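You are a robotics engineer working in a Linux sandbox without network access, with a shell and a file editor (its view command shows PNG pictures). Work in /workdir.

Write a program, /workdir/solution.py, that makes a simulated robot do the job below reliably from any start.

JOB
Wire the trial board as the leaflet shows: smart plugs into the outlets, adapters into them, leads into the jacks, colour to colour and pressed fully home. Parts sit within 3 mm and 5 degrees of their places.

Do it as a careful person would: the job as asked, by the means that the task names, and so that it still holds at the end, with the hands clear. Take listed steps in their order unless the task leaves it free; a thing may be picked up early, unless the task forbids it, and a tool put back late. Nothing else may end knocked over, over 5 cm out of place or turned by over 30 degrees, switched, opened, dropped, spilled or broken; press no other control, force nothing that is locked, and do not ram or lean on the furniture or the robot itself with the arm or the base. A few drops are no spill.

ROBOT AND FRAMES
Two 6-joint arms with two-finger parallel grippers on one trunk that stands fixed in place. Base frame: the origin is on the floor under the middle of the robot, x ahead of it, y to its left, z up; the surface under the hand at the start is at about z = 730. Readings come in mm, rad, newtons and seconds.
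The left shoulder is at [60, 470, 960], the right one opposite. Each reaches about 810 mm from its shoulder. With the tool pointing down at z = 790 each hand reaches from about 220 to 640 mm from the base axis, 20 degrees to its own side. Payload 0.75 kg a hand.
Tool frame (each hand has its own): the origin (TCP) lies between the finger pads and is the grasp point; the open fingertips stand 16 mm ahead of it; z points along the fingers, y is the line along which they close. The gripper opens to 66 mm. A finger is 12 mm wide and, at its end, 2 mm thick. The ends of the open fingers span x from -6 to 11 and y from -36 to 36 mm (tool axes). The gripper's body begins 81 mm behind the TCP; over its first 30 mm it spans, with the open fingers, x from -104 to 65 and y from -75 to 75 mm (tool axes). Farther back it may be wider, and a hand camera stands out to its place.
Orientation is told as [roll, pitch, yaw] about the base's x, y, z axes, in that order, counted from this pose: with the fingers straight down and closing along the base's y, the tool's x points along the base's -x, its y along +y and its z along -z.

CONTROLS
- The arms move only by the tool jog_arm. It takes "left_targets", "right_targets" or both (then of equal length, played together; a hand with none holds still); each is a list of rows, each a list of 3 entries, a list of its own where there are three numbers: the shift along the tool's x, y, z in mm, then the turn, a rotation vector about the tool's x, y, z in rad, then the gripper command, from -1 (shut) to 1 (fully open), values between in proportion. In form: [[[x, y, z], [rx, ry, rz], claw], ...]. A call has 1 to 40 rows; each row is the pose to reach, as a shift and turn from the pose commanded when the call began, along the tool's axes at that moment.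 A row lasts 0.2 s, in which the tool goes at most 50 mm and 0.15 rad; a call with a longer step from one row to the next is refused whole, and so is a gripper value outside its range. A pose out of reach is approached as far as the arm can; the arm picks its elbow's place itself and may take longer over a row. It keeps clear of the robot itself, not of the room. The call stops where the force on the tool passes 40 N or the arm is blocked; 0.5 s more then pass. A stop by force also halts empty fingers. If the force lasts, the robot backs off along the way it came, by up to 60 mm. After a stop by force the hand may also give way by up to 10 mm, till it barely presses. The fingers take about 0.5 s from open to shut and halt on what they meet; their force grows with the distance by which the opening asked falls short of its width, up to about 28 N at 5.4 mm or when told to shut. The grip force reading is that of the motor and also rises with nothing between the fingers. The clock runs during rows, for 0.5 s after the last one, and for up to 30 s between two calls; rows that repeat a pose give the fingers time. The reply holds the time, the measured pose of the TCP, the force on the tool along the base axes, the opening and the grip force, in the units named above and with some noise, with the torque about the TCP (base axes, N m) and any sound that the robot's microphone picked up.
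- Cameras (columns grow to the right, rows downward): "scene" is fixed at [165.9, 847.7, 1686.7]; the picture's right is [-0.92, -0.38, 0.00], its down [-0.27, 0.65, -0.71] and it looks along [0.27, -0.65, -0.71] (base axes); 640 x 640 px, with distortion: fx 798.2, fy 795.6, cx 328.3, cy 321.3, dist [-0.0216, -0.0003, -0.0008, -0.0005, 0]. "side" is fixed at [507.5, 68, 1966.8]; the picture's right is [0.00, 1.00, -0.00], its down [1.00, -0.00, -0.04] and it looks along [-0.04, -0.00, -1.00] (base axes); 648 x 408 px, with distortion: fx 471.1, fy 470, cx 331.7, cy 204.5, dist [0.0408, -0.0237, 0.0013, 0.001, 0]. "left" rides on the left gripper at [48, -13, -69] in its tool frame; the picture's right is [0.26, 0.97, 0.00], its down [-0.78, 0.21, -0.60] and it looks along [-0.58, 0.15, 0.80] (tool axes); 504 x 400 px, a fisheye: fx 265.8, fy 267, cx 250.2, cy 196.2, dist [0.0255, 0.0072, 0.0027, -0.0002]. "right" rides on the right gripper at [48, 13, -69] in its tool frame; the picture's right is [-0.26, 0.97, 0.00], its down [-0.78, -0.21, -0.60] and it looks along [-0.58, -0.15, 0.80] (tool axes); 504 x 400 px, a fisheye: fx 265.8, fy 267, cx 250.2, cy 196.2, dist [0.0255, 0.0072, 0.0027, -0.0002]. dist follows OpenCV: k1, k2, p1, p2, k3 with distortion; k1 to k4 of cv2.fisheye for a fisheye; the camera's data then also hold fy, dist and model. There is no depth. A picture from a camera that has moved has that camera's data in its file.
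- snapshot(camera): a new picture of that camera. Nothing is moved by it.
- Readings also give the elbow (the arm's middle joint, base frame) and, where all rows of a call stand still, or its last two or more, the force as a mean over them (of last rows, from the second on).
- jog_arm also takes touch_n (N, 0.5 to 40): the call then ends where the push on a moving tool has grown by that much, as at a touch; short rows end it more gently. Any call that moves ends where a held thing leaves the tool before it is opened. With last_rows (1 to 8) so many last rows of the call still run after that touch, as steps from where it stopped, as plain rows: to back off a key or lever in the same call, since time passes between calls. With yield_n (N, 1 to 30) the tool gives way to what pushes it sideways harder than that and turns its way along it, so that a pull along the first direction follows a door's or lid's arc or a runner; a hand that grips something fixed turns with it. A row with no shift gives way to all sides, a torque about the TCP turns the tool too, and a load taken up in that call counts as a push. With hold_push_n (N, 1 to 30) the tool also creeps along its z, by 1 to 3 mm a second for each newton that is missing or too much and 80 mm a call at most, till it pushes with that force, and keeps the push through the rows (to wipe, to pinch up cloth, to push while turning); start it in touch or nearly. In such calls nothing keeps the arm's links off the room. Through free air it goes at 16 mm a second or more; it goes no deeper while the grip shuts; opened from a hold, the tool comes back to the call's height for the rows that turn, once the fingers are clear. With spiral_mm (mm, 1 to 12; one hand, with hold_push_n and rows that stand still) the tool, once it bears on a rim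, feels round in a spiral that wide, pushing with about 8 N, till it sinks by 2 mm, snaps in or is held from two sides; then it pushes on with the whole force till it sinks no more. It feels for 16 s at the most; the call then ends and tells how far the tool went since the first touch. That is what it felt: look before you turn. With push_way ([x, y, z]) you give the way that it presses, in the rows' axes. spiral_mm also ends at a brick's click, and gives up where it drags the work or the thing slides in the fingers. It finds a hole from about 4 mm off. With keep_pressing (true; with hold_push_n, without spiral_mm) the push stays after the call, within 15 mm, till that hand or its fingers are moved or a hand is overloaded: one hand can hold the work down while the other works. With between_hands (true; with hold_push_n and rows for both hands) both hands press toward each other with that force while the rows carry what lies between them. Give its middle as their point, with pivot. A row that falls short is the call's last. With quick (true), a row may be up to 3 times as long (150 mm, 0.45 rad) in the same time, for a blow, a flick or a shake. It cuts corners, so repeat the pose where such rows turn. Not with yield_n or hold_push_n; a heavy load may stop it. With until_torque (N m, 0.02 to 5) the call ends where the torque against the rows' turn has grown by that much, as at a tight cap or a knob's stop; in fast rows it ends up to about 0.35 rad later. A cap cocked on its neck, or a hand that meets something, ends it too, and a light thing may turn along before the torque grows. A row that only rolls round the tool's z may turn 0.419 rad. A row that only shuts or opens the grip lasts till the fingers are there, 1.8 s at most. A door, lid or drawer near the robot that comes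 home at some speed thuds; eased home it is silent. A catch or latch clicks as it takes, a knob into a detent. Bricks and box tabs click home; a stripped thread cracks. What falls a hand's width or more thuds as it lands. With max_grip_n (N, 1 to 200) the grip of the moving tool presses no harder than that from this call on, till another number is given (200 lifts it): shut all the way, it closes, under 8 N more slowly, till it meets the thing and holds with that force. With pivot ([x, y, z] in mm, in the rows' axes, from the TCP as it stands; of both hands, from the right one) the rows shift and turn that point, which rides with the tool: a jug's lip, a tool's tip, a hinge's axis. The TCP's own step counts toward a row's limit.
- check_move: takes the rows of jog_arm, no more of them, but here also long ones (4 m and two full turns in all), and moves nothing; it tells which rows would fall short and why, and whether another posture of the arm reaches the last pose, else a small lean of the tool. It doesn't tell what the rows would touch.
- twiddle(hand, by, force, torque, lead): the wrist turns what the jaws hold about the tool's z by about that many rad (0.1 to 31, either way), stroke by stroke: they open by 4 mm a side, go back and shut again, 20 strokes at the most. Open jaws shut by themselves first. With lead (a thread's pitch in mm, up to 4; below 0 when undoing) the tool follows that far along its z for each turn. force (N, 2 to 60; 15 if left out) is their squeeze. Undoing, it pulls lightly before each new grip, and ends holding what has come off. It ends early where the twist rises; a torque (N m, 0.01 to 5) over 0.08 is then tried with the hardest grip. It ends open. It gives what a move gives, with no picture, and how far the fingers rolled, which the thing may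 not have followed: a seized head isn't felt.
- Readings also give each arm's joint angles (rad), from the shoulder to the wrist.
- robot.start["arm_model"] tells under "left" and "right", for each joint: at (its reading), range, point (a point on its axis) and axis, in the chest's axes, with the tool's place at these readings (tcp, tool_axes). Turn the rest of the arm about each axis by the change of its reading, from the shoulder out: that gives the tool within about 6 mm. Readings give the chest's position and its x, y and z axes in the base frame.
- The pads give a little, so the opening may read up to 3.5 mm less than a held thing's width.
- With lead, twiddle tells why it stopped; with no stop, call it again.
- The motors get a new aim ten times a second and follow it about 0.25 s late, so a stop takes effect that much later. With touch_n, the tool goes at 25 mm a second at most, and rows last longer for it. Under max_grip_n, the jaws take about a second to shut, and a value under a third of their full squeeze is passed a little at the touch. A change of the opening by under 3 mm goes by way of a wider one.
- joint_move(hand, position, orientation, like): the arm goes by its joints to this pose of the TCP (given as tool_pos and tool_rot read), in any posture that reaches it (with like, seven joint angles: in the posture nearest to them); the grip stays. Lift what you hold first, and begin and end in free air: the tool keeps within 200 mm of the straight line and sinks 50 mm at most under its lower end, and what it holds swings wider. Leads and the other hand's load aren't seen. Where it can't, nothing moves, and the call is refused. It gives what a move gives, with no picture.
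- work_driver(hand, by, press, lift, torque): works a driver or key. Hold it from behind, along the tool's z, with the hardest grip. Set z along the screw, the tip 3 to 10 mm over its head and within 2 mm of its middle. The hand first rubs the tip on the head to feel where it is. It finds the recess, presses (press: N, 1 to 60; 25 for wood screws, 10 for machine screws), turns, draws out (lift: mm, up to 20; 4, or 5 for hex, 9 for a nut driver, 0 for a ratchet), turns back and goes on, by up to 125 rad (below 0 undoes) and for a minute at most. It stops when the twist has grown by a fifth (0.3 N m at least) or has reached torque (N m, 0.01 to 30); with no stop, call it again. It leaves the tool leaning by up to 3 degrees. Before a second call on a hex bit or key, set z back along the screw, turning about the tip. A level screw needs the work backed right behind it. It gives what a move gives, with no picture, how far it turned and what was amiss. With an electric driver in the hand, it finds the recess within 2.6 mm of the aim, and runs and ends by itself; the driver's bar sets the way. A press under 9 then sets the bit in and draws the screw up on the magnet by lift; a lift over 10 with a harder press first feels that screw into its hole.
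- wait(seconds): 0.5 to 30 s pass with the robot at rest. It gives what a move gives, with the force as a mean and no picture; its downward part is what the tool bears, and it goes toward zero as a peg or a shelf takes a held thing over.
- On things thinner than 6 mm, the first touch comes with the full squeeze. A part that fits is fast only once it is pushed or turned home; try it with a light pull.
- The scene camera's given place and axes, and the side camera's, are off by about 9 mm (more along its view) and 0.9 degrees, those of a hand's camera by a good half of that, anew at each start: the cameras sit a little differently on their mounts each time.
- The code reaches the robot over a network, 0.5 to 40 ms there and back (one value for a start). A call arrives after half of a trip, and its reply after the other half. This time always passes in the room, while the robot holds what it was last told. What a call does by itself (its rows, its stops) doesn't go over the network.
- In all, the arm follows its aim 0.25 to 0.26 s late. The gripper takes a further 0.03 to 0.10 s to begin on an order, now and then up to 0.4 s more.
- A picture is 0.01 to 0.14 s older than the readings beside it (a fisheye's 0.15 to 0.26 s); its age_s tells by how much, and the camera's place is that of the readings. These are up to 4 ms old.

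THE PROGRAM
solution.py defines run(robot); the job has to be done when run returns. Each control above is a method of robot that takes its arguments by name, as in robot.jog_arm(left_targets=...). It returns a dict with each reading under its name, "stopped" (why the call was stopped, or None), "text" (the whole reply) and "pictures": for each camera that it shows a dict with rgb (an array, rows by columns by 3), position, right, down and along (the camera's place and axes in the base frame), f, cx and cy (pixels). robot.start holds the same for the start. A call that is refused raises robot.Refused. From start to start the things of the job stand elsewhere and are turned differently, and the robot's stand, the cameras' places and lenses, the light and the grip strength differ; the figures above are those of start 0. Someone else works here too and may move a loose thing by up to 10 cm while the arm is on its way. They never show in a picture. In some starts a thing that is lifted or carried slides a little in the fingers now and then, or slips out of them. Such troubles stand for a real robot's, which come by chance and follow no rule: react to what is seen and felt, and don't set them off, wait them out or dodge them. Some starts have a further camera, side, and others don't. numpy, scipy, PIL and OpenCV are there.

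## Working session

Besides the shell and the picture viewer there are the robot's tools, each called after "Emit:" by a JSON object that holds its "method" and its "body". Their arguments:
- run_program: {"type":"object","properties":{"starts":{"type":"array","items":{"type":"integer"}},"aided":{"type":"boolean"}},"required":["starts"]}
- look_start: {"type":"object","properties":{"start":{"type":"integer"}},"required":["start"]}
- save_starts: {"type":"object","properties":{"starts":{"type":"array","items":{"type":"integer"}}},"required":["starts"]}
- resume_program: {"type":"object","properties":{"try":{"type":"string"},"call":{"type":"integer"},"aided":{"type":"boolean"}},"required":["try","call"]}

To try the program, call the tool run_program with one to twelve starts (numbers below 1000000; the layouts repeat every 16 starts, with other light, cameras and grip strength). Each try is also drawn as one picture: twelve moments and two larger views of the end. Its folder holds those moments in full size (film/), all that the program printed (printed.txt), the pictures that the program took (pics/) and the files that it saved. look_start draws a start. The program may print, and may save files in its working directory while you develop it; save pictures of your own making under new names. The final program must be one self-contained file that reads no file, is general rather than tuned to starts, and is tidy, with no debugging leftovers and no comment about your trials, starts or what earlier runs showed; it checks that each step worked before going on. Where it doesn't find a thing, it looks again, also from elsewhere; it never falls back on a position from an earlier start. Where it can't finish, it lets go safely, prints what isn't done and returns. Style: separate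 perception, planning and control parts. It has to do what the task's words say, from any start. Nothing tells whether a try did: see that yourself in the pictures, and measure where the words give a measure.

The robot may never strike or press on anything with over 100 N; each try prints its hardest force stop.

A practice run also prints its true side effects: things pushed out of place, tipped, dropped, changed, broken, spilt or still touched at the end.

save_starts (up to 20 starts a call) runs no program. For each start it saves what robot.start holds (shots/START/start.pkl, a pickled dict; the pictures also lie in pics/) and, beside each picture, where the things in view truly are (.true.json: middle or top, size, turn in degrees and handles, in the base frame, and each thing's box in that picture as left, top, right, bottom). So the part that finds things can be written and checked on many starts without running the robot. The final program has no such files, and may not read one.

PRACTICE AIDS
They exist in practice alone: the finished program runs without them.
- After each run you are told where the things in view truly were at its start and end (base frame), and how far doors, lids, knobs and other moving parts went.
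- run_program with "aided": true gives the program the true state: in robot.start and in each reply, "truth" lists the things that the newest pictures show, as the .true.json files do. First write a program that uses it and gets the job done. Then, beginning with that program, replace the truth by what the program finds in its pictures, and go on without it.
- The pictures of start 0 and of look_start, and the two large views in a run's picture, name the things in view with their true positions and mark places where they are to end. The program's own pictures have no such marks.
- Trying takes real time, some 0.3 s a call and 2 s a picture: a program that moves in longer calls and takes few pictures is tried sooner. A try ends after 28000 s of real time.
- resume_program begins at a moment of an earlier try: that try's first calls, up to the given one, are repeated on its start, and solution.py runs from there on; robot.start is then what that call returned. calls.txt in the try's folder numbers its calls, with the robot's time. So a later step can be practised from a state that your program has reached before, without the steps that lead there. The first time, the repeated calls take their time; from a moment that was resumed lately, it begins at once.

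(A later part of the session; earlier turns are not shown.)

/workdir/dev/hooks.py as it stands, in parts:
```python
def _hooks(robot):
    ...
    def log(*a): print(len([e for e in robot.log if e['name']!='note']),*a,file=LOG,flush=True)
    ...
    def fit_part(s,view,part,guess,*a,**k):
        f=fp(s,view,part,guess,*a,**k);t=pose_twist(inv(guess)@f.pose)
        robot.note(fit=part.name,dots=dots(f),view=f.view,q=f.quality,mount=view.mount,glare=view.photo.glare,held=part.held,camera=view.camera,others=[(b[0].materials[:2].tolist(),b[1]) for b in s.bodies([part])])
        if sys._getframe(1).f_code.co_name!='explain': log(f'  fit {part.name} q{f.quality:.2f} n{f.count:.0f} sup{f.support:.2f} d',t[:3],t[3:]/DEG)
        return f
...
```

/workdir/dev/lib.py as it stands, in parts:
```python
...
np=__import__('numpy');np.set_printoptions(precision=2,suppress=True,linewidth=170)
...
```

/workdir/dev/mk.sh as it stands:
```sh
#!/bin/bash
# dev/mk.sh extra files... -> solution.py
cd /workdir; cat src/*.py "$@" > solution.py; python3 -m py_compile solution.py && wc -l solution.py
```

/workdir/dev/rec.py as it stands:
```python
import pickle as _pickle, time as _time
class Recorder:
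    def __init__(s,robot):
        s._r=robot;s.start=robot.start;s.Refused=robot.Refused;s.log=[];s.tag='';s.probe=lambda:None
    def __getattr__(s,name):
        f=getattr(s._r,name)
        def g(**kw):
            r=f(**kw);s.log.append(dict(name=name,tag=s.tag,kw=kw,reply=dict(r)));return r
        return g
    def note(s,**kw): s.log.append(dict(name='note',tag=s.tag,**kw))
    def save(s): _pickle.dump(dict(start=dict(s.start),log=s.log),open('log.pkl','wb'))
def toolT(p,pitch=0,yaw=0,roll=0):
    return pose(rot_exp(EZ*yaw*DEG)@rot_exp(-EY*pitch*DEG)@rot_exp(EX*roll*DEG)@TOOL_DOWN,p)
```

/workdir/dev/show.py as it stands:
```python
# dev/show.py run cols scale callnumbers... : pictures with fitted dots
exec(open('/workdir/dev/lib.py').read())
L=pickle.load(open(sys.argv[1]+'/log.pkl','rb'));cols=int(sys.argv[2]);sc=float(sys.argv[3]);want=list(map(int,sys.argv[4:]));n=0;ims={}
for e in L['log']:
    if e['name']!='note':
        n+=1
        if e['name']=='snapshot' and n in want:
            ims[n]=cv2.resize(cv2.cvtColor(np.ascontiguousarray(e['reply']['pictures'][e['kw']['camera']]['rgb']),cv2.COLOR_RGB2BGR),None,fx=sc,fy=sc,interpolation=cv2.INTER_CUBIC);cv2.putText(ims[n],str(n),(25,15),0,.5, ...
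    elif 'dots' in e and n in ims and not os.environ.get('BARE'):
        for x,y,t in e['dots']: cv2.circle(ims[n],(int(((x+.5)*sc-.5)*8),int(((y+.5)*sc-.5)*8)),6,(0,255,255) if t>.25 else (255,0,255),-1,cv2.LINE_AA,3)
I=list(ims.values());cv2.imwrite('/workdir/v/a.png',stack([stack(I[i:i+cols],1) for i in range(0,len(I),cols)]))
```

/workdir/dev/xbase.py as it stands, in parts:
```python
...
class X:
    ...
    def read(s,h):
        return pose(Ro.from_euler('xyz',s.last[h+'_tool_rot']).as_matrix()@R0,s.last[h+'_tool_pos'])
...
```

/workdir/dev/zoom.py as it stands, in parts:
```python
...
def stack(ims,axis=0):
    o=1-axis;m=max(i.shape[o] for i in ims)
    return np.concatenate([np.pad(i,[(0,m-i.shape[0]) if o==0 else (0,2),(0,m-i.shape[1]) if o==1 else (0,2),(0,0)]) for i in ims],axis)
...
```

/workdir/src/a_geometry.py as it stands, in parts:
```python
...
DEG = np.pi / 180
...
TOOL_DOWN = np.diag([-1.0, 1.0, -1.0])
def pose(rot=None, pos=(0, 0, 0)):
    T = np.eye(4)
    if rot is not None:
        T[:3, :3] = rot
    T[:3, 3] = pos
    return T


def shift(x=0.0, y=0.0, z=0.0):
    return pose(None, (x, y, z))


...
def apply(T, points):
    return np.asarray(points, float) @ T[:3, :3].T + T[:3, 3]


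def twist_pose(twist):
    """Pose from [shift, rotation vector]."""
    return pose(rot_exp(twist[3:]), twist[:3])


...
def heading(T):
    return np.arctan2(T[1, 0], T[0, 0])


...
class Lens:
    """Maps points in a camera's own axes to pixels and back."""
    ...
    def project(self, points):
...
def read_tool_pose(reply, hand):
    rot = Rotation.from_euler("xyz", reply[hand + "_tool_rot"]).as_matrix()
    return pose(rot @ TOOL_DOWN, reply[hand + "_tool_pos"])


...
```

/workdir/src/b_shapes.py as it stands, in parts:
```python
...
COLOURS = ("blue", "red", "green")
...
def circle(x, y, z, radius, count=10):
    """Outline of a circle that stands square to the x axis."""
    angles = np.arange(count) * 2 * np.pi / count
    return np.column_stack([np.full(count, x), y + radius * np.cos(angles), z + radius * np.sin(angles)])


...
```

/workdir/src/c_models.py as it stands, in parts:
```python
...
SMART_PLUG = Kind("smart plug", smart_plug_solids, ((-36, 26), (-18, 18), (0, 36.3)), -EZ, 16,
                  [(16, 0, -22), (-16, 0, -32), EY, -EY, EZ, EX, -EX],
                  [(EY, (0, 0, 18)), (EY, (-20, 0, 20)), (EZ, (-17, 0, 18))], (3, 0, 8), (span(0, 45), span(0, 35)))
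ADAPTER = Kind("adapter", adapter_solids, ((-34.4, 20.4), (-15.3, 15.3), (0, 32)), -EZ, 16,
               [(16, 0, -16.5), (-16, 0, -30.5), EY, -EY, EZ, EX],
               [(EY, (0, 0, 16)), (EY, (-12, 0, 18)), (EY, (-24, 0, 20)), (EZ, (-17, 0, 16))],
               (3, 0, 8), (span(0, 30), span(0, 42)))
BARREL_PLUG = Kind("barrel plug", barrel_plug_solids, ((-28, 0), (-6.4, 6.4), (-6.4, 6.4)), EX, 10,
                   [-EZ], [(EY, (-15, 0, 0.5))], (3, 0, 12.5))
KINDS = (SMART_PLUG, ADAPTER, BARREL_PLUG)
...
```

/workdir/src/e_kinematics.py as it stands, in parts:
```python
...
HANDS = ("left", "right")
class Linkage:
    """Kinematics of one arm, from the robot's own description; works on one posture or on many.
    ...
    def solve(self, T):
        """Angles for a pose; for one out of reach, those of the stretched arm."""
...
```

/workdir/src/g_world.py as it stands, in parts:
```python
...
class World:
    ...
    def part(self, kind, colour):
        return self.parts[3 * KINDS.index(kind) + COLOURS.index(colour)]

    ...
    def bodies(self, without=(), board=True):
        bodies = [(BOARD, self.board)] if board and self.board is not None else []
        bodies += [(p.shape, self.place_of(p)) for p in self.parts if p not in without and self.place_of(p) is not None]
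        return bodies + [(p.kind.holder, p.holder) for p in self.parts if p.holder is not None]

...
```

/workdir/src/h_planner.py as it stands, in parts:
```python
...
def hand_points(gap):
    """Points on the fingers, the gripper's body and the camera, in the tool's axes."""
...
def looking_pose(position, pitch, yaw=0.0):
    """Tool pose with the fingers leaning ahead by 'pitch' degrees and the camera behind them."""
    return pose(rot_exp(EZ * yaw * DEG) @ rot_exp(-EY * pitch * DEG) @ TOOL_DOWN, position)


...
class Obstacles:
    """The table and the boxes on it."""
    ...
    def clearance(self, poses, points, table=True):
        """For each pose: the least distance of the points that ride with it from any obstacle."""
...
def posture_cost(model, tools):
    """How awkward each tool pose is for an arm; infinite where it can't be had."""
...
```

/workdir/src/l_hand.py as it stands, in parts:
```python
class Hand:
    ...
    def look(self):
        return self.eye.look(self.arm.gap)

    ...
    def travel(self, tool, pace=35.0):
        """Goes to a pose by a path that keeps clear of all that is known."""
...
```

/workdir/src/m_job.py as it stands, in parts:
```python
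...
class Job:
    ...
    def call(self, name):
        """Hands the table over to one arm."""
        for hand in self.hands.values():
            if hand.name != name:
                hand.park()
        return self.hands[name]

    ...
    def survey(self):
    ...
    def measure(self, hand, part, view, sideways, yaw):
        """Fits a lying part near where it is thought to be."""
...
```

```bash
cd /workdir && tail -n +9 runs/011_start0/dbg.txt | grep -v ' board q0.9'
```

```text
20   fit blue smart plug q1.00 n216 sup0.67 d [ 4.1  4.6 -1.5] [0.4 0.  0.1]
21   home 1 [ 0.  -0.1  0.6] 0.4 trim [ -0.4  -3.9  11.   -2.4 -13.1   0.5]
22   fit blue smart plug q0.98 n196 sup0.75 d [0.8 0.6 2.1] [ 0.1 -0.3 -0.2]
26   fit blue smart plug q0.96 n162 sup0.65 d [1.2 1.7 0.3] [ 0.4 -0.1  0.7]
26 picked right gap 35.4 [-1.3 -0.1 26.1] planned [-1.4  0.  26.4] pitch 30.00000000000001
28   fit blue smart plug q0.89 n140 sup0.60 d [ 0.2 -0.  -0. ] [-0.1 -0.2 -0.4]
28 SOCKET tip [ 0.2  1.2 19.1] rot [ 0.5 -0.7 -0.1] F [2.5 3.1 4. ] gap 35.4
31   home 3 [-0.3  0.1  0.4] 0.4 trim [-1.3 -3.9 -3.9 -0.7 -5.5 -0.7]
32   fit blue smart plug q0.87 n129 sup0.59 d [-0.1 -0.   0. ] [-0. -0.  0.]
32 SOCKET tip [-0.4 -0.2  4. ] rot [-0.3 -0.3  0.1] F [-3.3 -4.1  4.2] gap 35.4
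34   fit blue smart plug q0.85 n139 sup0.65 d [ 0.  0. -0.] [ 0. -0.  0.]
34 SOCKET tip [0.8 2.9 0.4] rot [ 0.7 -0.5  0.4] F [0.1 1.9 8.3] gap 35.4
36   fit blue smart plug q0.88 n127 sup0.61 d [ 0.1 -0.1 -0.1] [-0.2  0.  -0.2]
36 SOCKET tip [2.8 4.  0.3] rot [ 0.8 -1.1  0.3] F [-11.  -10.3  13.6] gap 35.4
37 F 6 read-aim [  1.9 -25.6   0.7  -7.6  -2.8  -1.3] cmd-read [-1.2 24.3  4.2 11.1 -1.   2.7] 
38   fit blue smart plug q0.88 n139 sup0.77 d [-0.1  0.1  0. ] [0.1 0.1 0.1]
38 SOCKET tip [3.1 4.5 0.3] rot [ 1.  -1.1  0.3] F [-2.3 -1.3 17.5] gap 35.4
39 F 12 read-aim [  2.2 -25.9   3.4 -11.2  -7.4  -0.4] cmd-read [-1.5 33.8  8.3 22.1  7.4  1.7] 
40   fit blue smart plug q0.87 n141 sup0.59 d [-0. -0.  0.] [-0.1  0.2 -0. ]
40 SOCKET tip [3.3 4.5 0.2] rot [ 0.9 -1.1  0.4] F [ 7.7 11.1 21.6] gap 35.4
41 F 18 read-aim [  1.9 -25.1   0.7  -8.9  -3.7  -0.3] cmd-read [-1.1 42.3 17.7 27.   7.4  1.6] 
42   fit blue smart plug q0.87 n141 sup0.62 d [-0.  0.  0.] [0. 0. 0.]
42 SOCKET tip [3.3 4.5 0.2] rot [ 1.  -1.   0.3] F [ 4.   5.8 23.2] gap 35.4
43 F 24 read-aim [  1.8 -26.    2.6  -9.   -5.   -0.9] cmd-read [-1.  52.4 22.6 34.4 12.5  2.2] 
44   fit blue smart plug q0.87 n140 sup0.60 d [ 0.  0. -0.] [ 0.  0. -0.]
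44 SOCKET tip [3.2 4.3 0.2] rot [ 0.9 -1.   0.3] F [ 6.5  7.2 27.3] gap 35.4
45 F 30 read-aim [  1.4 -26.4   3.   -6.6  -4.4  -2.7] cmd-read [-0.6 62.1 28.9 39.3 15.6  4. ] 
46   fit blue smart plug q0.87 n140 sup0.61 d [-0.  -0.   0.1] [-0.2 -0.   0. ]
46 SOCKET tip [3.  4.1 0.2] rot [ 0.8 -0.9  0.4] F [12.3 15.5 29.9] gap 35.2
48   fit blue smart plug q0.87 n140 sup0.64 d [ 0.  -0.1  0. ] [-0.1  0.  -0. ]
48 SOCKET tip [2.9 3.9 0.3] rot [ 0.6 -0.9  0.5] F [ -9.3 -10.3   3.5] gap 35.2
52   fit blue smart plug q0.09 n185 sup-0.99 d [-1.1  0.9 -0.9] [-0.4 -1.1  0.4]
55   fit blue adapter q0.92 n237 sup0.65 d [-0.5  3.5 -0.2] [-1.2  1.3 -0.4]
57   home 2 [-0.  -0.2 -0.2] 0.2 trim [ 1.  -1.7 -1.6 -1.5 -1.6  6.2]
58   fit blue adapter q0.87 n255 sup0.72 d [-0.4 -0.1  0.2] [-0.5  0.1 -0.4]
62   fit blue adapter q0.86 n214 sup0.80 d [ 2.2  0.7 -0.1] [0.8 0.1 0.9]
62 picked left gap 30.3 [-26.    0.3  29.6] planned [-25.4   0.   28.4] pitch 30.00000000000001
62 station [331.1  -0.  743.9]
64   fit blue adapter q0.86 n219 sup0.76 d [-0.3  0.1  0.1] [-0.4  0.   0.8]
69   fit blue adapter q0.95 n232 sup0.72 d [-0.  -1.9  2.1] [-1.3 -0.9 -0.3]
72   fit blue adapter q0.94 n240 sup0.79 d [-0.6  2.6 -0.4] [1.5 0.  0.8]
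74   home 2 [ 0.1  0.5 -0.5] 0.3 trim [ -0.2  -3.4  10.9  -4.3 -13.    4.8]
75   fit blue adapter q0.91 n251 sup0.76 d [ 0.3 -0.1  0.3] [ 0. -0. -0.]
79   fit blue adapter q0.89 n233 sup0.88 d [ 0.8 -0.1 -0. ] [ 0.4  0.2 -0.2]
79 picked right gap 30.2 [-4.2 -0.2 23.4] planned [-1.4  0.  24.4] pitch 30.00000000000001
81   fit blue adapter q0.85 n236 sup0.82 d [-0.3 -0.   0.1] [-0.4  0.1  0.7]
81 SOCKET tip [ 0.9  2.2 20.5] rot [ 0.3 -0.5  0.7] F [1.4 3.1 3.9] gap 30.3
83   home 2 [0.1 0.4 0.3] 0.1 trim [ 0.1 -2.4  0.8 -4.8 -4.5  3.3]
84   fit blue adapter q0.87 n249 sup0.83 d [-0.   0.3 -0. ] [0.3 0.1 0.4]
84 SOCKET tip [-0.1  0.3  4.1] rot [0.4 0.  0.4] F [1.6 1.9 4.4] gap 30.3
86   fit blue adapter q0.84 n248 sup0.83 d [ 0.   0.1 -0.1] [0.2 0.1 0.1]
86 SOCKET tip [-0.3 -1.1 -7. ] rot [-0.1  0.1 -0. ] F [ -9.6 -13.2   2.6] gap 30.3
88   fit blue adapter q0.85 n225 sup0.83 d [-0.1 -0.   0. ] [-0.1  0.  -0. ]
88 SOCKET tip [ -0.6  -0.9 -17.2] rot [-0.2  0.1  0.1] F [-1.  -1.   3.6] gap 30.3
89 F 6 read-aim [ 1.7 10.1 14.8 -1.4  1.   6.1] cmd-read [  0.3 -10.1  -5.2   1.4  -3.9  -0.8] 
90   fit blue adapter q0.84 n216 sup0.80 d [ 0.  -0.3 -0. ] [-0.3  0.  -0.3]
90 SOCKET tip [ -4.6  -5.3 -26.8] rot [-1.4  0.9 -0.7] F [ -7.5 -11.9   2.3] gap 30.3
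91 F 12 read-aim [ 1.5 15.2 19.7 11.5  1.9  7.3] cmd-read [ 0.5 -5.9 -3.4 -3.7 -1.2 -2. ] 
92   fit blue adapter q0.85 n213 sup0.82 d [ 0.  -0.1 -0. ] [-0.2  0.  -0.2]
92 SOCKET tip [ -8.1  -6.4 -33. ] rot [-1.6  1.6 -1.1] F [1.2 2.1 3.6] gap 30.2
93 F 18 read-aim [ 2.2 17.7 21.7  9.5  3.6  8.9] cmd-read [-0.1  0.8  1.5  6.2  0.7 -3.6] 
94   fit blue adapter q0.84 n212 sup0.81 d [ 0.  -0.2 -0. ] [-0.2 -0.  -0.2]
94 SOCKET tip [ -8.9  -7.6 -35.2] rot [-2.1  1.8 -1.4] F [-6.4 -9.7  5.5] gap 30.2
96   fit blue adapter q0.84 n212 sup0.82 d [-0. -0.  0.] [ 0.  0. -0.]
96 SOCKET tip [ -8.8  -7.4 -35.1] rot [-2.1  1.6 -1.6] F [1.3 1.7 4.2] gap 30.2
100   fit blue adapter q0.17 n250 sup-0.27 d [1.4 0.3 1.1] [ 0.4  1.6 -0.4]
100 TROUBLE no way to grasp the blue barrel plug
```

```bash
cd /workdir && tail -n +9 runs/011_start5/dbg.txt | grep -v ' board q0.9' | grep -v 'fit.*q0.[89]'; cat > dev/k2.py <<'E'
exec(open('dev/lib.py').read())
L=pickle.load(open(sys.argv[1]+'/log.pkl','rb'));K={h:Linkage(L['start'],h) for h in HANDS};C={};n=0;a,b=map(int,sys.argv[2:4]);np.set_printoptions(precision=1)
for e in L['log']:
    if e['name']=='note':continue
    n+=1
    if e['name']=='joint_move':
        k=e['kw'];C[k['hand']]=pose(Rotation.from_euler('xyz',k['orientation']).as_matrix()@TOOL_DOWN,k['position'])
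    if e['name']=='jog_arm':
        for h in HANDS:
            if h+'_targets' in e['kw']:
                r=e['kw'][h+'_targets'][-1];C[h]=C[h]@twist_pose(np.r_[r[0],r[1]]);R=e['reply'];T=read_tool_pose(R,h)
                if R['stopped']: C[h]=T
                q=K[h].solve(T)
                if a<=n<=b: print(n,h[0],len(e['kw'][h+'_targets']),'cmd',C[h][:3,3],'read',T[:3,3],'q',q*1e3,'c-q',(K[h].solve(C[h])-q)*1e3,'F',R[h+'_force'])
E
python3 dev/k2.py runs/011_start0 27 37
```

```text
22 [('blue sma', 54), ('red smar', 54), ('green sm', 51), ('blue ada', 38), ('red adap', 35), ('green ad', 38), ('blue bar', 18), ('red barr', 23), ('green ba', 19)]
24   fit blue smart plug q1.00 n165 sup0.80 d [-2.2 -0.5 -1.9] [ 0.4  0.3 -0.1]
25   home 1 [0.3 0.4 1.5] 0.3 trim [-1.1  3.9  0.1  2.1 -1.5  2.2]
26   fit blue smart plug q1.00 n208 sup0.82 d [ 1.  -0.3  0.5] [ 0.  -0.1  0.1]
30 picked right gap 35.2 [ 1.2 -0.2 25.8] planned [ 0.8  0.  26.5] pitch 14.999999999999998
32 SOCKET tip [-3.4 -2.4 10.7] rot [-0.5  0.3 -0.3] F [3.9 4.3 3.3] gap 35.2
36   home 4 [0.8 1.2 2.5] 0.3 trim [-1.1 -3.5 -0.1  1.1 -2.7 -1.5]
37 SOCKET tip [1.1 1.6 6.3] rot [ 0.3 -0.2  0.1] F [3.8 5.  3.7] gap 35.2
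38   home 1 [-0.2  0.1  0.2] 0.2 trim [-0.9 -5.7  5.   2.5 -7.8 -0.6]
39 SOCKET tip [-0.  -0.   4.4] rot [-0.1  0.1  0.1] F [3.4 4.1 4.4] gap 35.2
41 SOCKET tip [ 0.5  0.1 -3. ] rot [ 0.2 -0.1  0.2] F [3.7 3.3 3.9] gap 35.2
43 SOCKET tip [ 0.6  0.2 -8.9] rot [0.5 0.7 0.3] F [ 4.   3.8 10. ] gap 35.2
44 F 6 read-aim [ -1.  -17.1  16.   -3.   -8.6  -1. ] cmd-read [ 2.1 13.7 -2.3  6.5  2.5  2.5] 
45 SOCKET tip [ 0.6  0.2 -9.9] rot [0.4 0.7 0.3] F [-3.6 -5.7 12.1] gap 35.2
46 F 12 read-aim [ -0.7 -10.4   6.4  -2.6  -2.9  -1.6] cmd-read [ 1.8 16.4 14.  10.1  0.4  3. ] 
47 SOCKET tip [  0.5   0.2 -10.8] rot [0.3 0.9 0.3] F [ -9.8 -12.5  13.7] gap 35.2
48 F 18 read-aim [ -1.6 -11.7  17.    3.   -9.6   3.9] cmd-read [ 2.7 27.  10.   8.5 10.8 -2.4] 
49 SOCKET tip [ -0.1   0.3 -13.2] rot [ 0.7  0.6 -0. ] F [-6.7 -8.8 14. ] gap 35.4
50 F 24 read-aim [ -1.7  -9.5  17.    3.2 -12.2   2.2] cmd-read [ 2.8 34.2 16.6 12.3 17.1 -0.7] 
51 SOCKET tip [ -0.1   0.3 -14.8] rot [ 1.  -0.1 -0.1] F [19.3 19.4 17.6] gap 35.6
52 F 30 read-aim [ -2.3 -12.5  23.    4.5 -16.7   1.7] cmd-read [ 3.4 46.5 17.3 15.1 25.3 -0.2] 
53 SOCKET tip [ -0.1   0.2 -14.8] rot [ 1.  -0.2 -0.1] F [ 9.4  9.  19.8] gap 35.6
55 SOCKET tip [ -0.1   0.3 -14.8] rot [ 1.  -0.1 -0. ] F [-7.3 -8.7  3.3] gap 35.6
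63   home 1 [-0.7 -0.1 -0.7] 0.2 trim [-0.2  0.9 -3.8  3.4  3.   0.3]
68 picked left gap 30.1 [-25.1   0.3  28.8] planned [-25.4   0.   28.4] pitch 30.00000000000001
68 station [288.9  46.  743.9]
80   home 2 [-0.1 -0.4 -0.7] 0.3 trim [ 0.6 -0.4  0.9  1.2 -3.5 -4.2]
85 picked right gap 30.2 [ 0.2 -0.2 24.8] planned [-0.3  0.  24.5] pitch 22.500000000000004
87 SOCKET tip [-1.4 -1.3 15.6] rot [ 0.2  0.5 -0.6] F [2.9 3.9 3. ] gap 30.2
91   home 4 [-0.1 -0.4 -0.9] 0.1 trim [ 0.8 -2.3 -4.4  0.3 -2.4 -3.9]
92 SOCKET tip [-0.1  0.1  3.3] rot [ 0.1  0.1 -0.1] F [4.4 4.4 3.7] gap 30.2
94 SOCKET tip [-1.5  0.3 -2.8] rot [-0.4  0.3  0.2] F [0.6 2.5 7.3] gap 30.2
96 SOCKET tip [-1.5  0.7 -7.4] rot [-0.4  1.4  0.3] F [-1.3 -0.5 11.6] gap 30.2
97 F 6 read-aim [  3.9 -10.5   3.5 -10.8   1.    0.7] cmd-read [-1.  10.6  0.9 14.1 -1.  -2.6] 
98 SOCKET tip [-1.7  0.5 -9.6] rot [-0.7  2.4  0.7] F [-5.5 -7.8 12.2] gap 30.2
99 F 12 read-aim [  2.6 -10.1  10.   -3.7  -5.1   0.7] cmd-read [ 0.3 19.6  1.3 12.9  9.6 -2.5] 
100 SOCKET tip [ -2.3  -0.  -12. ] rot [-0.9  2.7  0.5] F [ 7.8  8.8 13.4] gap 30.2
101 F 18 read-aim [ 0.6 -7.7  8.7  1.4 -3.8 -1.6] cmd-read [ 2.3 26.5  9.5 13.8 12.9 -0.3] 
102 SOCKET tip [ -2.5  -0.1 -13.2] rot [-0.5  2.3  0.4] F [ 8.1  9.9 15.9] gap 30.2
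103 F 24 read-aim [ 1.7 -5.1  4.9  3.   2.3 -0. ] cmd-read [ 1.2 33.2 20.2 18.1 11.2 -1.8] 
104 SOCKET tip [ -2.5  -0.  -13.9] rot [-0.1  0.7  0.4] F [ 5.2  3.1 18.3] gap 30.2
105 F 30 read-aim [ 2.  -5.8  9.6  2.  -2.8  2. ] cmd-read [ 0.9 43.3 22.4 25.1 20.8 -3.8] 
106 SOCKET tip [ -2.5  -0.1 -13.9] rot [0.1 0.6 0.5] F [ 6.6  5.1 22. ] gap 30.2
108 SOCKET tip [ -2.5   0.2 -14. ] rot [0.2 0.7 0.6] F [3.8 5.8 8.6] gap 30.2
115   fit blue barrel plug q0.10 n58 sup0.62 d [ 3.2 14.7 -0. ] [ 0.2 -0.  -2.5]
115 TROUBLE the blue barrel plug is not where it was
27 r 15 cmd [505.8 -32.8 835.5] read [505.  -35.  830.5] q [ 902.5 1091.7  812.7 -510.7  955.4 1111. ] c-q [ 1.9 -4.9 -4.8 -3.3 -0.5 -1. ] F [2.5, 3.1, 4.0]
29 r 6 cmd [506.3 -31.8 822.2] read [505.7 -34.2 816.5] q [ 900.2 1117.1  810.1 -509.7  933.8 1111.3] c-q [ 1.4 -7.5 -3.1  0.7 -1.4 -0.9] F [2.0, 2.5, 3.4]
30 r 7 cmd [505.7 -33.5 821.2] read [504.1 -36.6 813.1] q [ 898.  1122.4  805.9 -496.2  948.5 1104.9] c-q [ 2.9 -9.7 -4.1 -9.2 -2.4  2.6] F [-2.7, -3.1, 3.3]
31 r 7 cmd [506.7 -32.9 823.7] read [504.8 -35.9 815.9] q [ 901.7 1121.1  802.8 -511.5  952.6 1109.6] c-q [  0.7 -10.6  -1.9  -3.7  -7.5   1.3] F [-3.3, -4.1, 4.2]
33 r 6 cmd [507.1 -33.  814.4] read [505.9 -33.5 812.2] q [ 900.4 1126.1  807.5 -511.6  927.5 1116.8] c-q [-0.8 -2.5 -1.3 -1.7 -2.1  2.4] F [0.1, 1.9, 8.3]
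35 r 7 cmd [507.3 -32.9 803.6] read [507.5 -32.4 812.1] q [ 900.4 1126.2  811.7 -521.7  912.7 1124.8] c-q [-0.7 17.1 -6.   1.2 -2.8  6.8] F [-11.0, -10.3, 13.6]
37 r 5 cmd [504.  -35.8 794.9] read [507.9 -32.2 812.1] q [ 900.8 1128.3  808.2 -524.4  914.6 1128.9] c-q [-1.2 24.3  4.2 11.1 -1.   2.7] F [-2.3, -1.3, 17.5]
```

View /workdir/runs/011_start5/film.png

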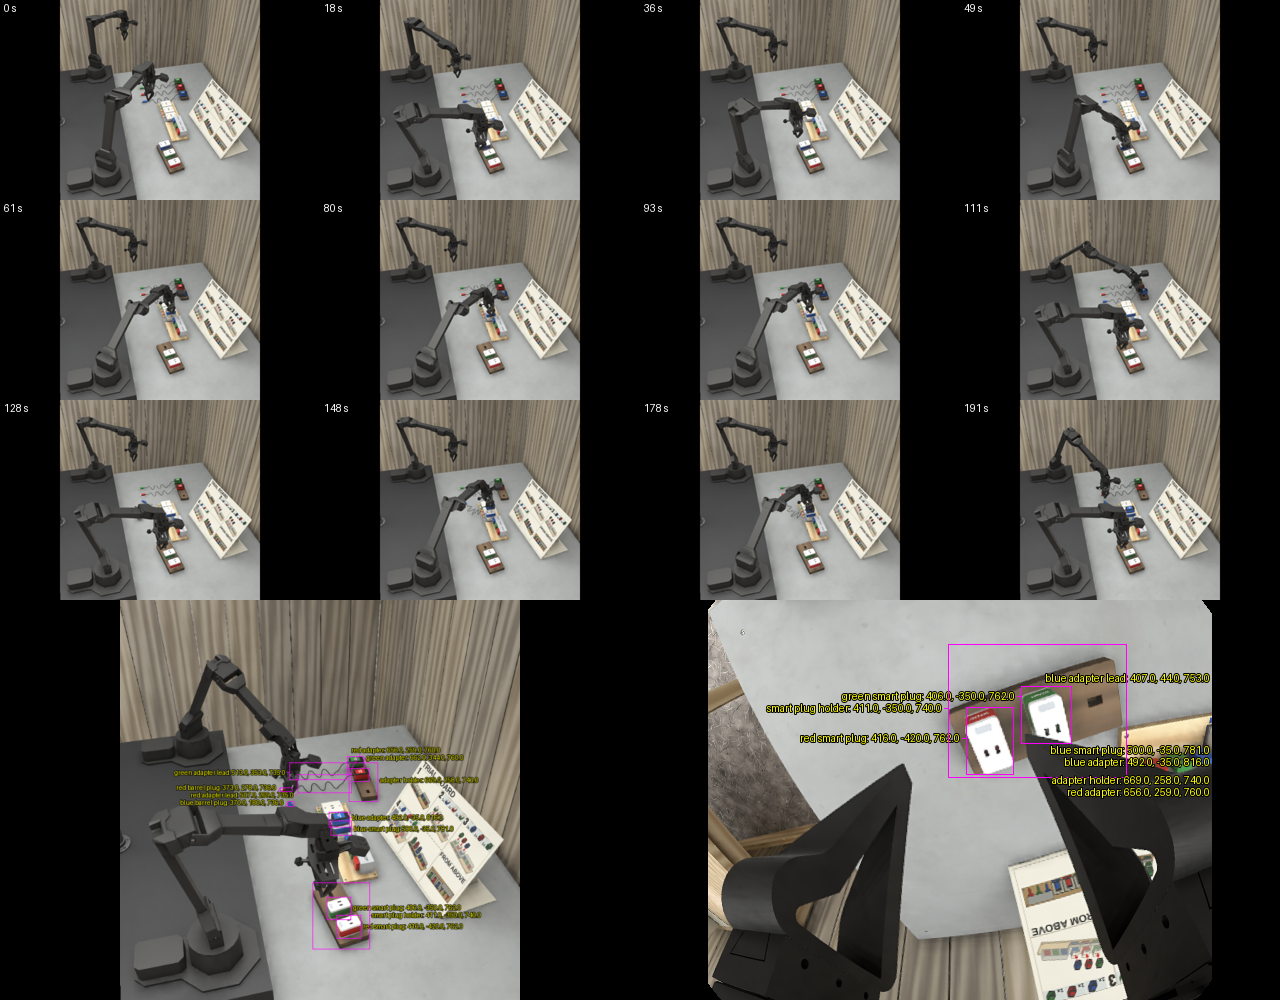

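```bash
cd /workdir && python3 dev/show.py runs/011_start5 2 1.6 74 92 113 115; cat dev/geom2.py dev/refine.py dev/c4.py
```

```text
class NS(dict):
    __getattr__=dict.__getitem__
def slots(G,x,y,z):
    return [decal(span(x,G.s0),span(y-G.sl,G.sw),z,'hole'),decal(span(x,G.s1),span(y+G.sl,G.sw),z,'hole')]
def blades():
    return [block(span(0,3.2),span(y,.75),(-16,0),'metal',rims=(),sides=False) for y in (-6.35,6.35)]
def moved(S,T): return [Solid(apply(T,s.corners),MATERIALS[s.material],[(apply(T,a),apply(T,b)) for a,b in s.lines],s.decal) for s in S]
GS=NS(x0=-36,x1=26,w=17.8,h=36,z0=2.5,z1=30,r=5,sx=0,sl=6.35,sw=2.2,s0=4.5,s1=5.3,bx0=-30,bx1=-21,bw=10,pr=.2,zb=0,hx=-3,hl=45,hw=105,hz=-20,pitch=70)
def smart(G,c):
    xs=(G.x0,G.x1);ys=span(0,G.w)
    return [block(xs,ys,(G.zb,G.z0),'white',G.r,rims=(0,)),block((G.x0-G.pr,G.x1+G.pr),span(0,G.w+G.pr),(G.z0,G.z1),c,G.r+G.pr),block(xs,ys,(G.z1,G.h),'white',G.r,rims=(1,)),decal((G.bx0,G.bx1),span(0,G.bw),G.h,'button',2)]+slots(G,G.sx,0,G.h)+blades()
def mk_smart(G,c): return Shape(smart(G,c),1.5)
def mk_smarts(G):
    return Shape(sum([moved(smart(G,c),shift(y=k*G.pitch)) for c,k in(('blue',1),('green',0),('red',-1))],[])+[block(span(G.hx,G.hl),span(0,G.hw),(G.hz,0),'brown')],2)
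GA=NS(x0=-35,x1=18,w=15,h=32,z0=3.5,z1=27,r=4,lx0=-30,lx1=8,lw=12,cz=21,cl=12,cr0=3.5,cr1=2.3,pr=.3,zb=0,hx=-8,hl=30,hw=115,hz=-20,pitch=85)
def adapter(G,c):
    xs=(G.x0,G.x1);ys=span(0,G.w)
    return [block(xs,ys,(G.zb,G.z0),'black',G.r,rims=(0,)),block((G.x0-G.pr,G.x1+G.pr),span(0,G.w+G.pr),(G.z0,G.z1),c,G.r+G.pr),block(xs,ys,(G.z1,G.h),'black',G.r,rims=(1,)),decal((G.lx0,G.lx1),span(0,G.lw),G.h,c),
      loft(circle(G.x0-G.pr,0,G.cz,G.cr0),circle(G.x0-G.cl,0,G.cz,G.cr1),'black',(0,))]+blades()
def mk_adapter(G,c): return Shape(adapter(G,c),1.5)
def mk_adapters(G):
    return Shape(sum([moved(adapter(G,c),shift(y=k*G.pitch)) for c,k in(('blue',-1),('red',0),('green',1))],[])+[block(span(G.hx,G.hl),span(0,G.hw),(G.hz,0),'brown')],2)
GP=NS(l=28,w=6.4,cl=10,cr0=4,cr1=2.5,tl=10,tr=2.75)
def mk_barrel(G,c):
    return Shape([block((-G.l,0),span(0,G.w),span(0,G.w),c),loft(circle(-G.l,0,0,G.cr0),circle(-G.l-G.cl,0,0,G.cr1),c,(1,)),loft(circle(0,0,0,G.tr),circle(G.tl,0,0,G.tr),'metal',(1,),True)],1.2)
def refine(G,maker,views,fixed=(),iters=4,sig=2.0,bias=False,stats=None,quiet=False):
    """views: dicts with ph, C (camera), T (body pose), others, cov, arg"""
    keys=[k for k in G if k not in fixed];G0=dict(G)
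    for it in range(iters):
        H=np.eye(len(keys))/sig**2;b=np.array([G0[k]-G[k] for k in keys])/sig**2;cache={};rs=[];qs=[];bs=[]
        for v in views:
            a=v.get('arg',())
            if a not in cache:
                S=maker(G,*a);dP=[]
                for k in keys:
                    for e in (1e-3,-1e-3):
                        S2=maker(NS({**G,k:G[k]+e}),*a)
                        if len(S2.edge_points)==len(S.edge_points):break
                    dP.append((S2.edge_points-S.edge_points)/e)
                cache[a]=S,np.array(dP)
            S,dP=cache[a]
            f=Fit(v['ph'],v['C'],[(S,v.get('T0',v['T']))]+v['others'],0,v['cov'],v['T'],reaches=(4,3));v['T']=f.pose;v['q']=f.quality;o=f.outline;v['fit']=f
            if len(o)<10 or f.quality<.45: continue
            m,J=o.linearise(inv(v['C'])@f.pose);g,t=o.match(m,1.5 if it<2 else 1.);W=o.weight*t/.64
            JG=np.einsum('knj,nj->nk',dP[:,o.sample_index],J[:,:3])
            P=np.linalg.inv(v['cov']);pr=P@pose_twist(inv(v.get('T0',v['T']))@v['T'])
            if bias:
                p=o.origin+(m+g)[:,None]*o.normal
                la,lb=[v['ph'].sample((p+s*2*o.normal)[:,None])[:,0].mean(1) for s in(-1,1)]
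                J=np.c_[J,(lb-la)/(la+lb+.05)];P=np.pad(P,(0,1));P[6,6]=1;pr=np.r_[pr,0]
            A=np.linalg.inv(J.T@(W[:,None]*J)+P);Bm=J.T@(W[:,None]*JG)
            H+=JG.T@(W[:,None]*JG)-Bm.T@A@Bm;b+=JG.T@(W*g)-Bm.T@A@(J.T@(W*g)-pr)
            sol=A@(J.T@(W*g)-pr);bs.append(sol[-1]);v['beta']=sol[-1]
            rs.append(np.sqrt((W*(g-J@sol)**2).sum()/W.sum()));qs.append(f.quality)
            if stats is not None and it==iters-1 and v['ph'].grey.max()<215:
                for side,s in enumerate((-1,1)):
                    c=v['ph'].sample((o.origin+(m+s*2.3)[:,None]*o.normal)[:,None])[:,0]
                    stats.append(np.c_[o.materials[side],o.upward[side],c])
        d=np.linalg.solve(H,b)
        for k,x in zip(keys,d):G[k]=round(float(G[k]+x),3)
        print(it,'n',len(rs),'rms',round(np.mean(rs),3),'q',round(np.mean(qs),3),'step',np.abs(d).max().round(2), np.percentile(bs,[5,50,95]) if bias else '')
    print('NS('+','.join(f'{k}={v:.2f}' for k,v in G.items())+')')
def show_stats(stats):
    A=np.concatenate(stats)
    for m,name in enumerate(MATERIALS):
        for lab,sel in (('up',A[:,1]>.8),('side',abs(A[:,1])<.3)):
            c=A[(A[:,0]==m)&sel,2:]
            if len(c)>30:
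                F=look_features(c);print(f'{name:7}{lab:5}',len(c),np.median(c,0),'feat',np.median(F,0),'sd',(np.percentile(F,84,0)-np.percentile(F,16,0))/2)
exec(open('dev/lib.py').read());exec(open('dev/geom2.py').read());exec(open('dev/refine.py').read())
L=pickle.load(open('runs/003_start0/log.pkl','rb'));s=L['start'];FO=fingers_shape(66)
V={'s':[],'a':[]}
for h,key,tags,B,mk,G in(('right','s',('s0','s1','s2'),shift(631,-290,751)@turn(EZ,-17*DEG)@shift(5),mk_smarts,GS),('left','a',('l2','l3','l4'),shift(637,238,751)@turn(EZ,-12*DEG)@shift(12),mk_adapters,GA)):
    X0=inv(read_tool_pose(s,h))@told_camera_pose(s['pictures'][h])
    f=Fit(Photo(s['pictures'][h]),np.eye(4),[(FO,inv(X0))],0,carry_spread(spread(6,.6),np.eye(4),inv(X0)),reaches=(30,15,6,3));X=inv(f.pose);print(X0[:3,3],X[:3,3],f.quality)
    S=mk(G)
    for e in L['log']:
        if e['name']=='snapshot' and e['tag'] in tags and e['kw']['camera']==h:
            pic=e['reply']['pictures'][h];ph=Photo(pic);Tr=told_camera_pose(pic)@inv(X0);C=Tr@X;ph.hide(C,[(FO,Tr)])
            cov=carry_spread(spread(14,2.5),Tr,B);g=coarse_fit(ph,C,S,B,cov);f=Fit(ph,C,[(S,B),(FO,Tr)],0,cov,g);print(e['tag'],f.quality,f.pose[:3,3])
            V[key].append(dict(ph=ph,C=C,T=f.pose,T0=B,cov=cov,others=[(FO,Tr)],pic=pic))
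st=[]
refine(GS,mk_smarts,V['s'],('pitch','sx','zb','hw','sl'),6,stats=st);refine(GA,mk_adapters,V['a'],('pitch','x1','zb'),6,stats=st);show_stats(st)
cv2.imwrite('v/a.png',stack([stack([overlay(v['pic'],[(v['fit'].outline,v['fit'].view)],1.5,(50,10,470,240)) for v in V[k]]) for k in 'sa'],1))
```

View /workdir/v/a.png

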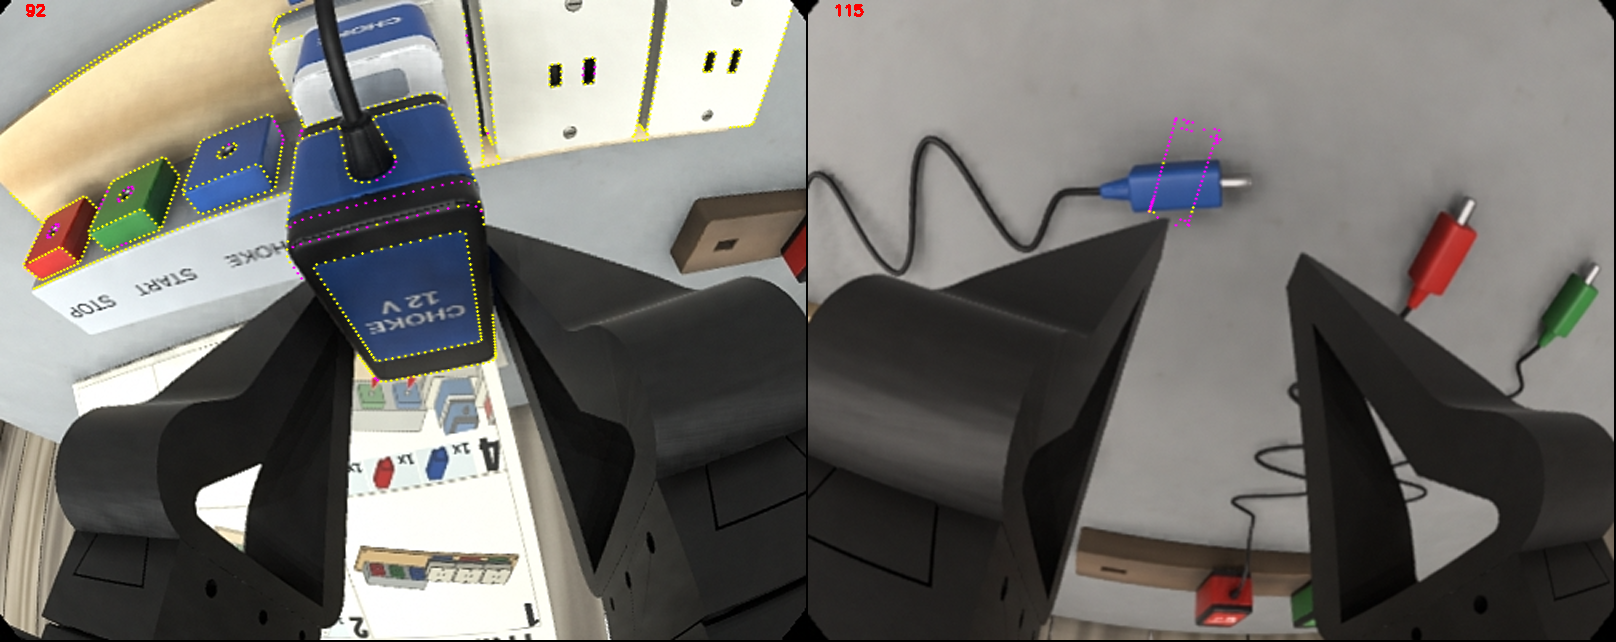

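```bash
cd /workdir && python3 - <<'E'
p='dev/hooks.py';s=open(p).read()
s=s.replace("others=[(b[0].materials[:2].tolist(),b[1]) for b in s.bodies([part])])","tool=view.tool,holder=part.holder,others=[(shape_name(b[0]),b[1]) for b in s.bodies([part])])")
s+='''
def shape_name(sh):
    for i,k in enumerate(KINDS):
        if sh is k.holder: return (i,'holder')
        for c in COLOURS:
            if sh is k.shapes[c]: return (i,c)
    return 'board'
'''
open(p,'w').write(s)
E
cat > dev/e8.py <<'E'
def run(robot):
    robot=Recorder(robot);_hooks(robot)
    try:
        J=Job(robot);J.survey();W=J.world
        for k,c,n in ((ADAPTER,'green','left'),(BARREL_PLUG,'green','left'),(SMART_PLUG,'red','right')):
            p=W.part(k,c);h=J.call(n);O=Obstacles(W);cnt=0
            for pitch,yaw in ((-25,0),(0,0),(20,0),(45,0),(60,0),(30,45),(30,90),(50,90),(30,135),(30,180),(30,-135),(30,-90),(50,-90),(30,-45),(0,90),(0,-90),(0,180)):
                c0=apply(p.pose,k.middle)
                T=looking_pose(c0,pitch,heading(p.pose)/DEG+yaw)@shift(z=-55 if k.holder else -35)
                if not np.isfinite(posture_cost(h.model,T[None])[0]) or O.clearance(T[None],hand_points(66))[0]<8: continue
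                try:
                    h.travel(T);v=h.look();J.measure(h,p,v,5,3)
                except Trouble as e: log(e)
    except Trouble as e: log('TROUBLE',e)
    finally:
        robot.save()
E
dev/mk.sh dev/rec.py dev/hooks.py dev/e8.py
```

```text
1638 solution.py
```

Emit:
{"method": "run_program", "body": {"starts": [12,9]}}

```text
start 12: the program ran to its end; ended at 173 s after 86 calls; force stops 0; side effects: none; picture: runs/012_start12/film.png
truly, at the start (base frame, mm): green smart plug middle [386.0, -303.0, 762.0], turned -54.0 degrees; red smart plug middle [427.0, -359.0, 762.0], turned -54.0 degrees; blue smart plug middle [344.0, -247.0, 762.0], turned -54.0 degrees; green adapter middle [587.0, 359.0, 760.0], turned -84.0 degrees; red adapter middle [595.0, 274.0, 760.0], turned -84.0 degrees; blue adapter middle [603.0, 190.0, 760.0], turned -84.0 degrees; green barrel plug middle [305.0, 331.0, 736.0], turned -84.0 degrees; red barrel plug middle [313.0, 247.0, 736.0], turned -84.0 degrees; blue barrel plug middle [322.0, 162.0, 736.0], turned -84.0 degrees; smart plug holder middle [390.0, -300.0, 740.0], turned -54.0 degrees; blue adapter lead middle [455.0, 175.0, 735.0]; red adapter lead middle [447.0, 259.0, 735.0]; green adapter lead middle [439.0, 344.0, 735.0]
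truly, at the end (base frame, mm): green smart plug middle [386.0, -303.0, 762.0], turned -54.0 degrees; red smart plug middle [427.0, -359.0, 762.0], turned -54.0 degrees; blue smart plug middle [344.0, -247.0, 762.0], turned -54.0 degrees; green adapter middle [587.0, 359.0, 760.0], turned -84.0 degrees; red adapter middle [595.0, 274.0, 760.0], turned -84.0 degrees; blue adapter middle [603.0, 190.0, 760.0], turned -84.0 degrees; green barrel plug middle [305.0, 331.0, 736.0], turned -84.0 degrees; red barrel plug middle [313.0, 247.0, 736.0], turned -84.0 degrees; blue barrel plug middle [322.0, 162.0, 736.0], turned -84.0 degrees; smart plug holder middle [390.0, -300.0, 740.0], turned -54.0 degrees; green adapter lead middle [439.0, 344.0, 735.0]; red adapter lead middle [447.0, 259.0, 735.0]; blue adapter lead middle [455.0, 175.0, 735.0]; adapter holder middle [608.0, 276.0, 740.0], turned -84.0 degrees

start 9: the program ran to its end; ended at 154 s after 78 calls; force stops 0; side effects: none; picture: runs/012_start9/film.png
truly, at the start (base frame, mm): green smart plug middle [446.0, -362.0, 762.0], turned -59.0 degrees; red smart plug middle [482.0, -422.0, 762.0], turned -59.0 degrees; blue smart plug middle [410.0, -302.0, 762.0], turned -59.0 degrees; green adapter middle [647.0, 259.0, 760.0], turned -94.0 degrees; red adapter middle [641.0, 175.0, 760.0], turned -94.0 degrees; blue adapter middle [636.0, 90.0, 760.0], turned -94.0 degrees; green barrel plug middle [364.0, 278.0, 736.0], turned -94.0 degrees; red barrel plug middle [359.0, 193.0, 736.0], turned -94.0 degrees; blue barrel plug middle [353.0, 108.0, 736.0], turned -94.0 degrees; red adapter lead middle [493.0, 184.0, 735.0]; blue adapter lead middle [512.0, 149.0, 737.0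]; green adapter lead middle [498.0, 269.0, 735.0]; smart plug holder middle [450.0, -359.0, 740.0], turned -59.0 degrees; adapter holder middle [654.0, 174.0, 740.0], turned -94.0 degrees
truly, at the end (base frame, mm): green smart plug middle [446.0, -362.0, 762.0], turned -59.0 degrees; red smart plug middle [482.0, -422.0, 762.0], turned -59.0 degrees; blue smart plug middle [410.0, -302.0, 762.0], turned -59.0 degrees; green adapter middle [647.0, 259.0, 760.0], turned -94.0 degrees; red adapter middle [641.0, 175.0, 760.0], turned -94.0 degrees; blue adapter middle [636.0, 90.0, 760.0], turned -94.0 degrees; green barrel plug middle [364.0, 278.0, 736.0], turned -94.0 degrees; red barrel plug middle [359.0, 193.0, 736.0], turned -94.0 degrees; blue barrel plug middle [353.0, 108.0, 736.0], turned -94.0 degrees; smart plug holder middle [450.0, -359.0, 740.0], turned -59.0 degrees; green adapter lead middle [498.0, 269.0, 735.0]; leaflet middle [739.0, -187.0, 863.0], turned -85.0 degrees; red adapter lead middle [493.0, 184.0, 735.0]; blue adapter lead middle [512.0, 149.0, 737.0]
```

```bash
cd /workdir && for s in 12 9; do grep -v board runs/012_start$s/dbg.txt | cut -c1-50 | tr '\n' ';' | sed 's/  */ /g;s/ d \[[^;]*//g'; echo; done
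```

```text
23 fit green adapter q0.98 n214 sup0.76;25 fit green adapter q0.95 n262 sup0.70;27 fit green adapter q0.83 n277 sup0.82;29 fit green adapter q0.80 n265 sup0.81;31 fit green adapter q0.86 n287 sup0.64;33 fit green adapter q0.97 n217 sup0.81;35 fit green adapter q0.92 n254 sup0.58;37 fit green adapter q0.89 n217 sup0.57;39 fit green barrel plug q0.98 n76 sup0.90;41 fit green barrel plug q0.86 n78 sup0.94;43 fit green barrel plug q0.83 n59 sup0.72;45 fit green barrel plug q0.74 n87 sup0.73;47 fit green barrel plug q0.74 n99 sup0.71;50 fit green barrel plug q0.93 n77 sup0.51;52 fit green barrel plug q0.79 n102 sup0.59;54 fit green barrel plug q0.96 n95 sup0.86;57 fit red smart plug q1.00 n150 sup0.17;59 fit red smart plug q0.90 n205 sup0.36;61 fit red smart plug q1.00 n238 sup0.53;63 fit red smart plug q0.96 n201 sup0.46;65 fit red smart plug q1.00 n322 sup0.78;67 fit red smart plug q0.98 n304 sup0.95;69 fit red smart plug q0.94 n275 sup0.91;71 fit red smart plug q0.99 n325 sup0.92;74 fit red smart plug q0.99 n170 sup0.99;76 fit red smart plug q0.99 n332 sup0.91;78 fit red smart plug q1.00 n279 sup0.94;80 fit red smart plug q1.00 n320 sup0.75;82 fit red smart plug q1.00 n266 sup0.73;84 fit red smart plug q0.99 n229 sup0.84;86 fit red smart plug q0.97 n201 sup0.79;
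23 fit green adapter q0.92 n266 sup0.69;25 fit green adapter q0.88 n239 sup0.65;27 fit green adapter q0.80 n278 sup0.80;29 fit green adapter q0.83 n279 sup0.57;31 fit green barrel plug q0.79 n88 sup0.67;33 fit green barrel plug q0.96 n78 sup0.90;35 fit green barrel plug q0.85 n99 sup0.94;37 fit green barrel plug q0.81 n58 sup0.66;39 fit green barrel plug q0.73 n97 sup0.72;41 fit green barrel plug q0.71 n79 sup0.62;44 fit green barrel plug q0.89 n87 sup0.30;46 fit green barrel plug q0.94 n95 sup0.80;49 fit red smart plug q0.96 n170 sup0.17;51 fit red smart plug q0.94 n201 sup-0.06;51 the red smart plug is not where it was;53 fit red smart plug q0.99 n226 sup0.48;55 fit red smart plug q0.98 n207 sup0.49;57 fit red smart plug q0.99 n294 sup0.82;59 fit red smart plug q0.98 n323 sup1.00;61 fit red smart plug q0.95 n256 sup1.00;63 fit red smart plug q0.99 n317 sup0.93;66 fit red smart plug q0.99 n164 sup0.99;68 fit red smart plug q0.99 n279 sup0.79;70 fit red smart plug q0.99 n291 sup0.96;72 fit red smart plug q0.99 n337 sup0.82;74 fit red smart plug q0.99 n261 sup0.71;76 fit red smart plug q0.99 n233 sup0.87;78 fit red smart plug q0.95 n196 sup0.68;
```

```bash
cd /workdir && cat > dev/crop.py <<'E'
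# dev/crop.py run cols px calls... : crops round the fitted part
exec(open('/workdir/dev/lib.py').read())
L=pickle.load(open(sys.argv[1]+'/log.pkl','rb'));cols=int(sys.argv[2]);px=int(sys.argv[3]);want=list(map(int,sys.argv[4:]));n=0;ims={}
for e in L['log']:
    if e['name']!='note':
        n+=1
        if e['name']=='snapshot': pic=e['reply']['pictures'][e['kw']['camera']]
    elif e.get('fit','board')!='board' and n in want:
        k=[k for k in KINDS if e['fit'].endswith(k.name)][0];P=Lens(pic).project(apply(e['view'],k.shapes['red'].corners));c=(P.min(0)+P.max(0))/2;r=(P.max(0)-P.min(0)).max()*.62+4;sc=px/2/r
        im=cv2.warpAffine(cv2.cvtColor(np.ascontiguousarray(pic['rgb']),cv2.COLOR_RGB2BGR),np.array([[sc,0,px/2-sc*c[0]],[0,sc,px/2-sc*c[1]]]),(px,px),flags=cv2.INTER_CUBIC)
        if os.environ.get('GAMMA'): im=(255*(im/255)**.6).astype(np.uint8)
        if not os.environ.get('BARE'):
            for x,y,t in e['dots']: cv2.circle(im,(int(((x-c[0])*sc+px/2)*8),int(((y-c[1])*sc+px/2)*8)),6,(0,255,255) if t>.25 else (255,0,255),-1,cv2.LINE_AA,3)
        cv2.putText(im,str(n),(5,15),0,.5,(0,0,255),2);ims[n]=im
I=list(ims.values());cv2.imwrite('/workdir/v/a.png',stack([stack(I[i:i+cols],1) for i in range(0,len(I),cols)]))
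E
GAMMA=1 python3 dev/crop.py runs/012_start12 4 400 25 29 31 33 39 45 47 52 61 67 71 76
```

```text
(no output)
```

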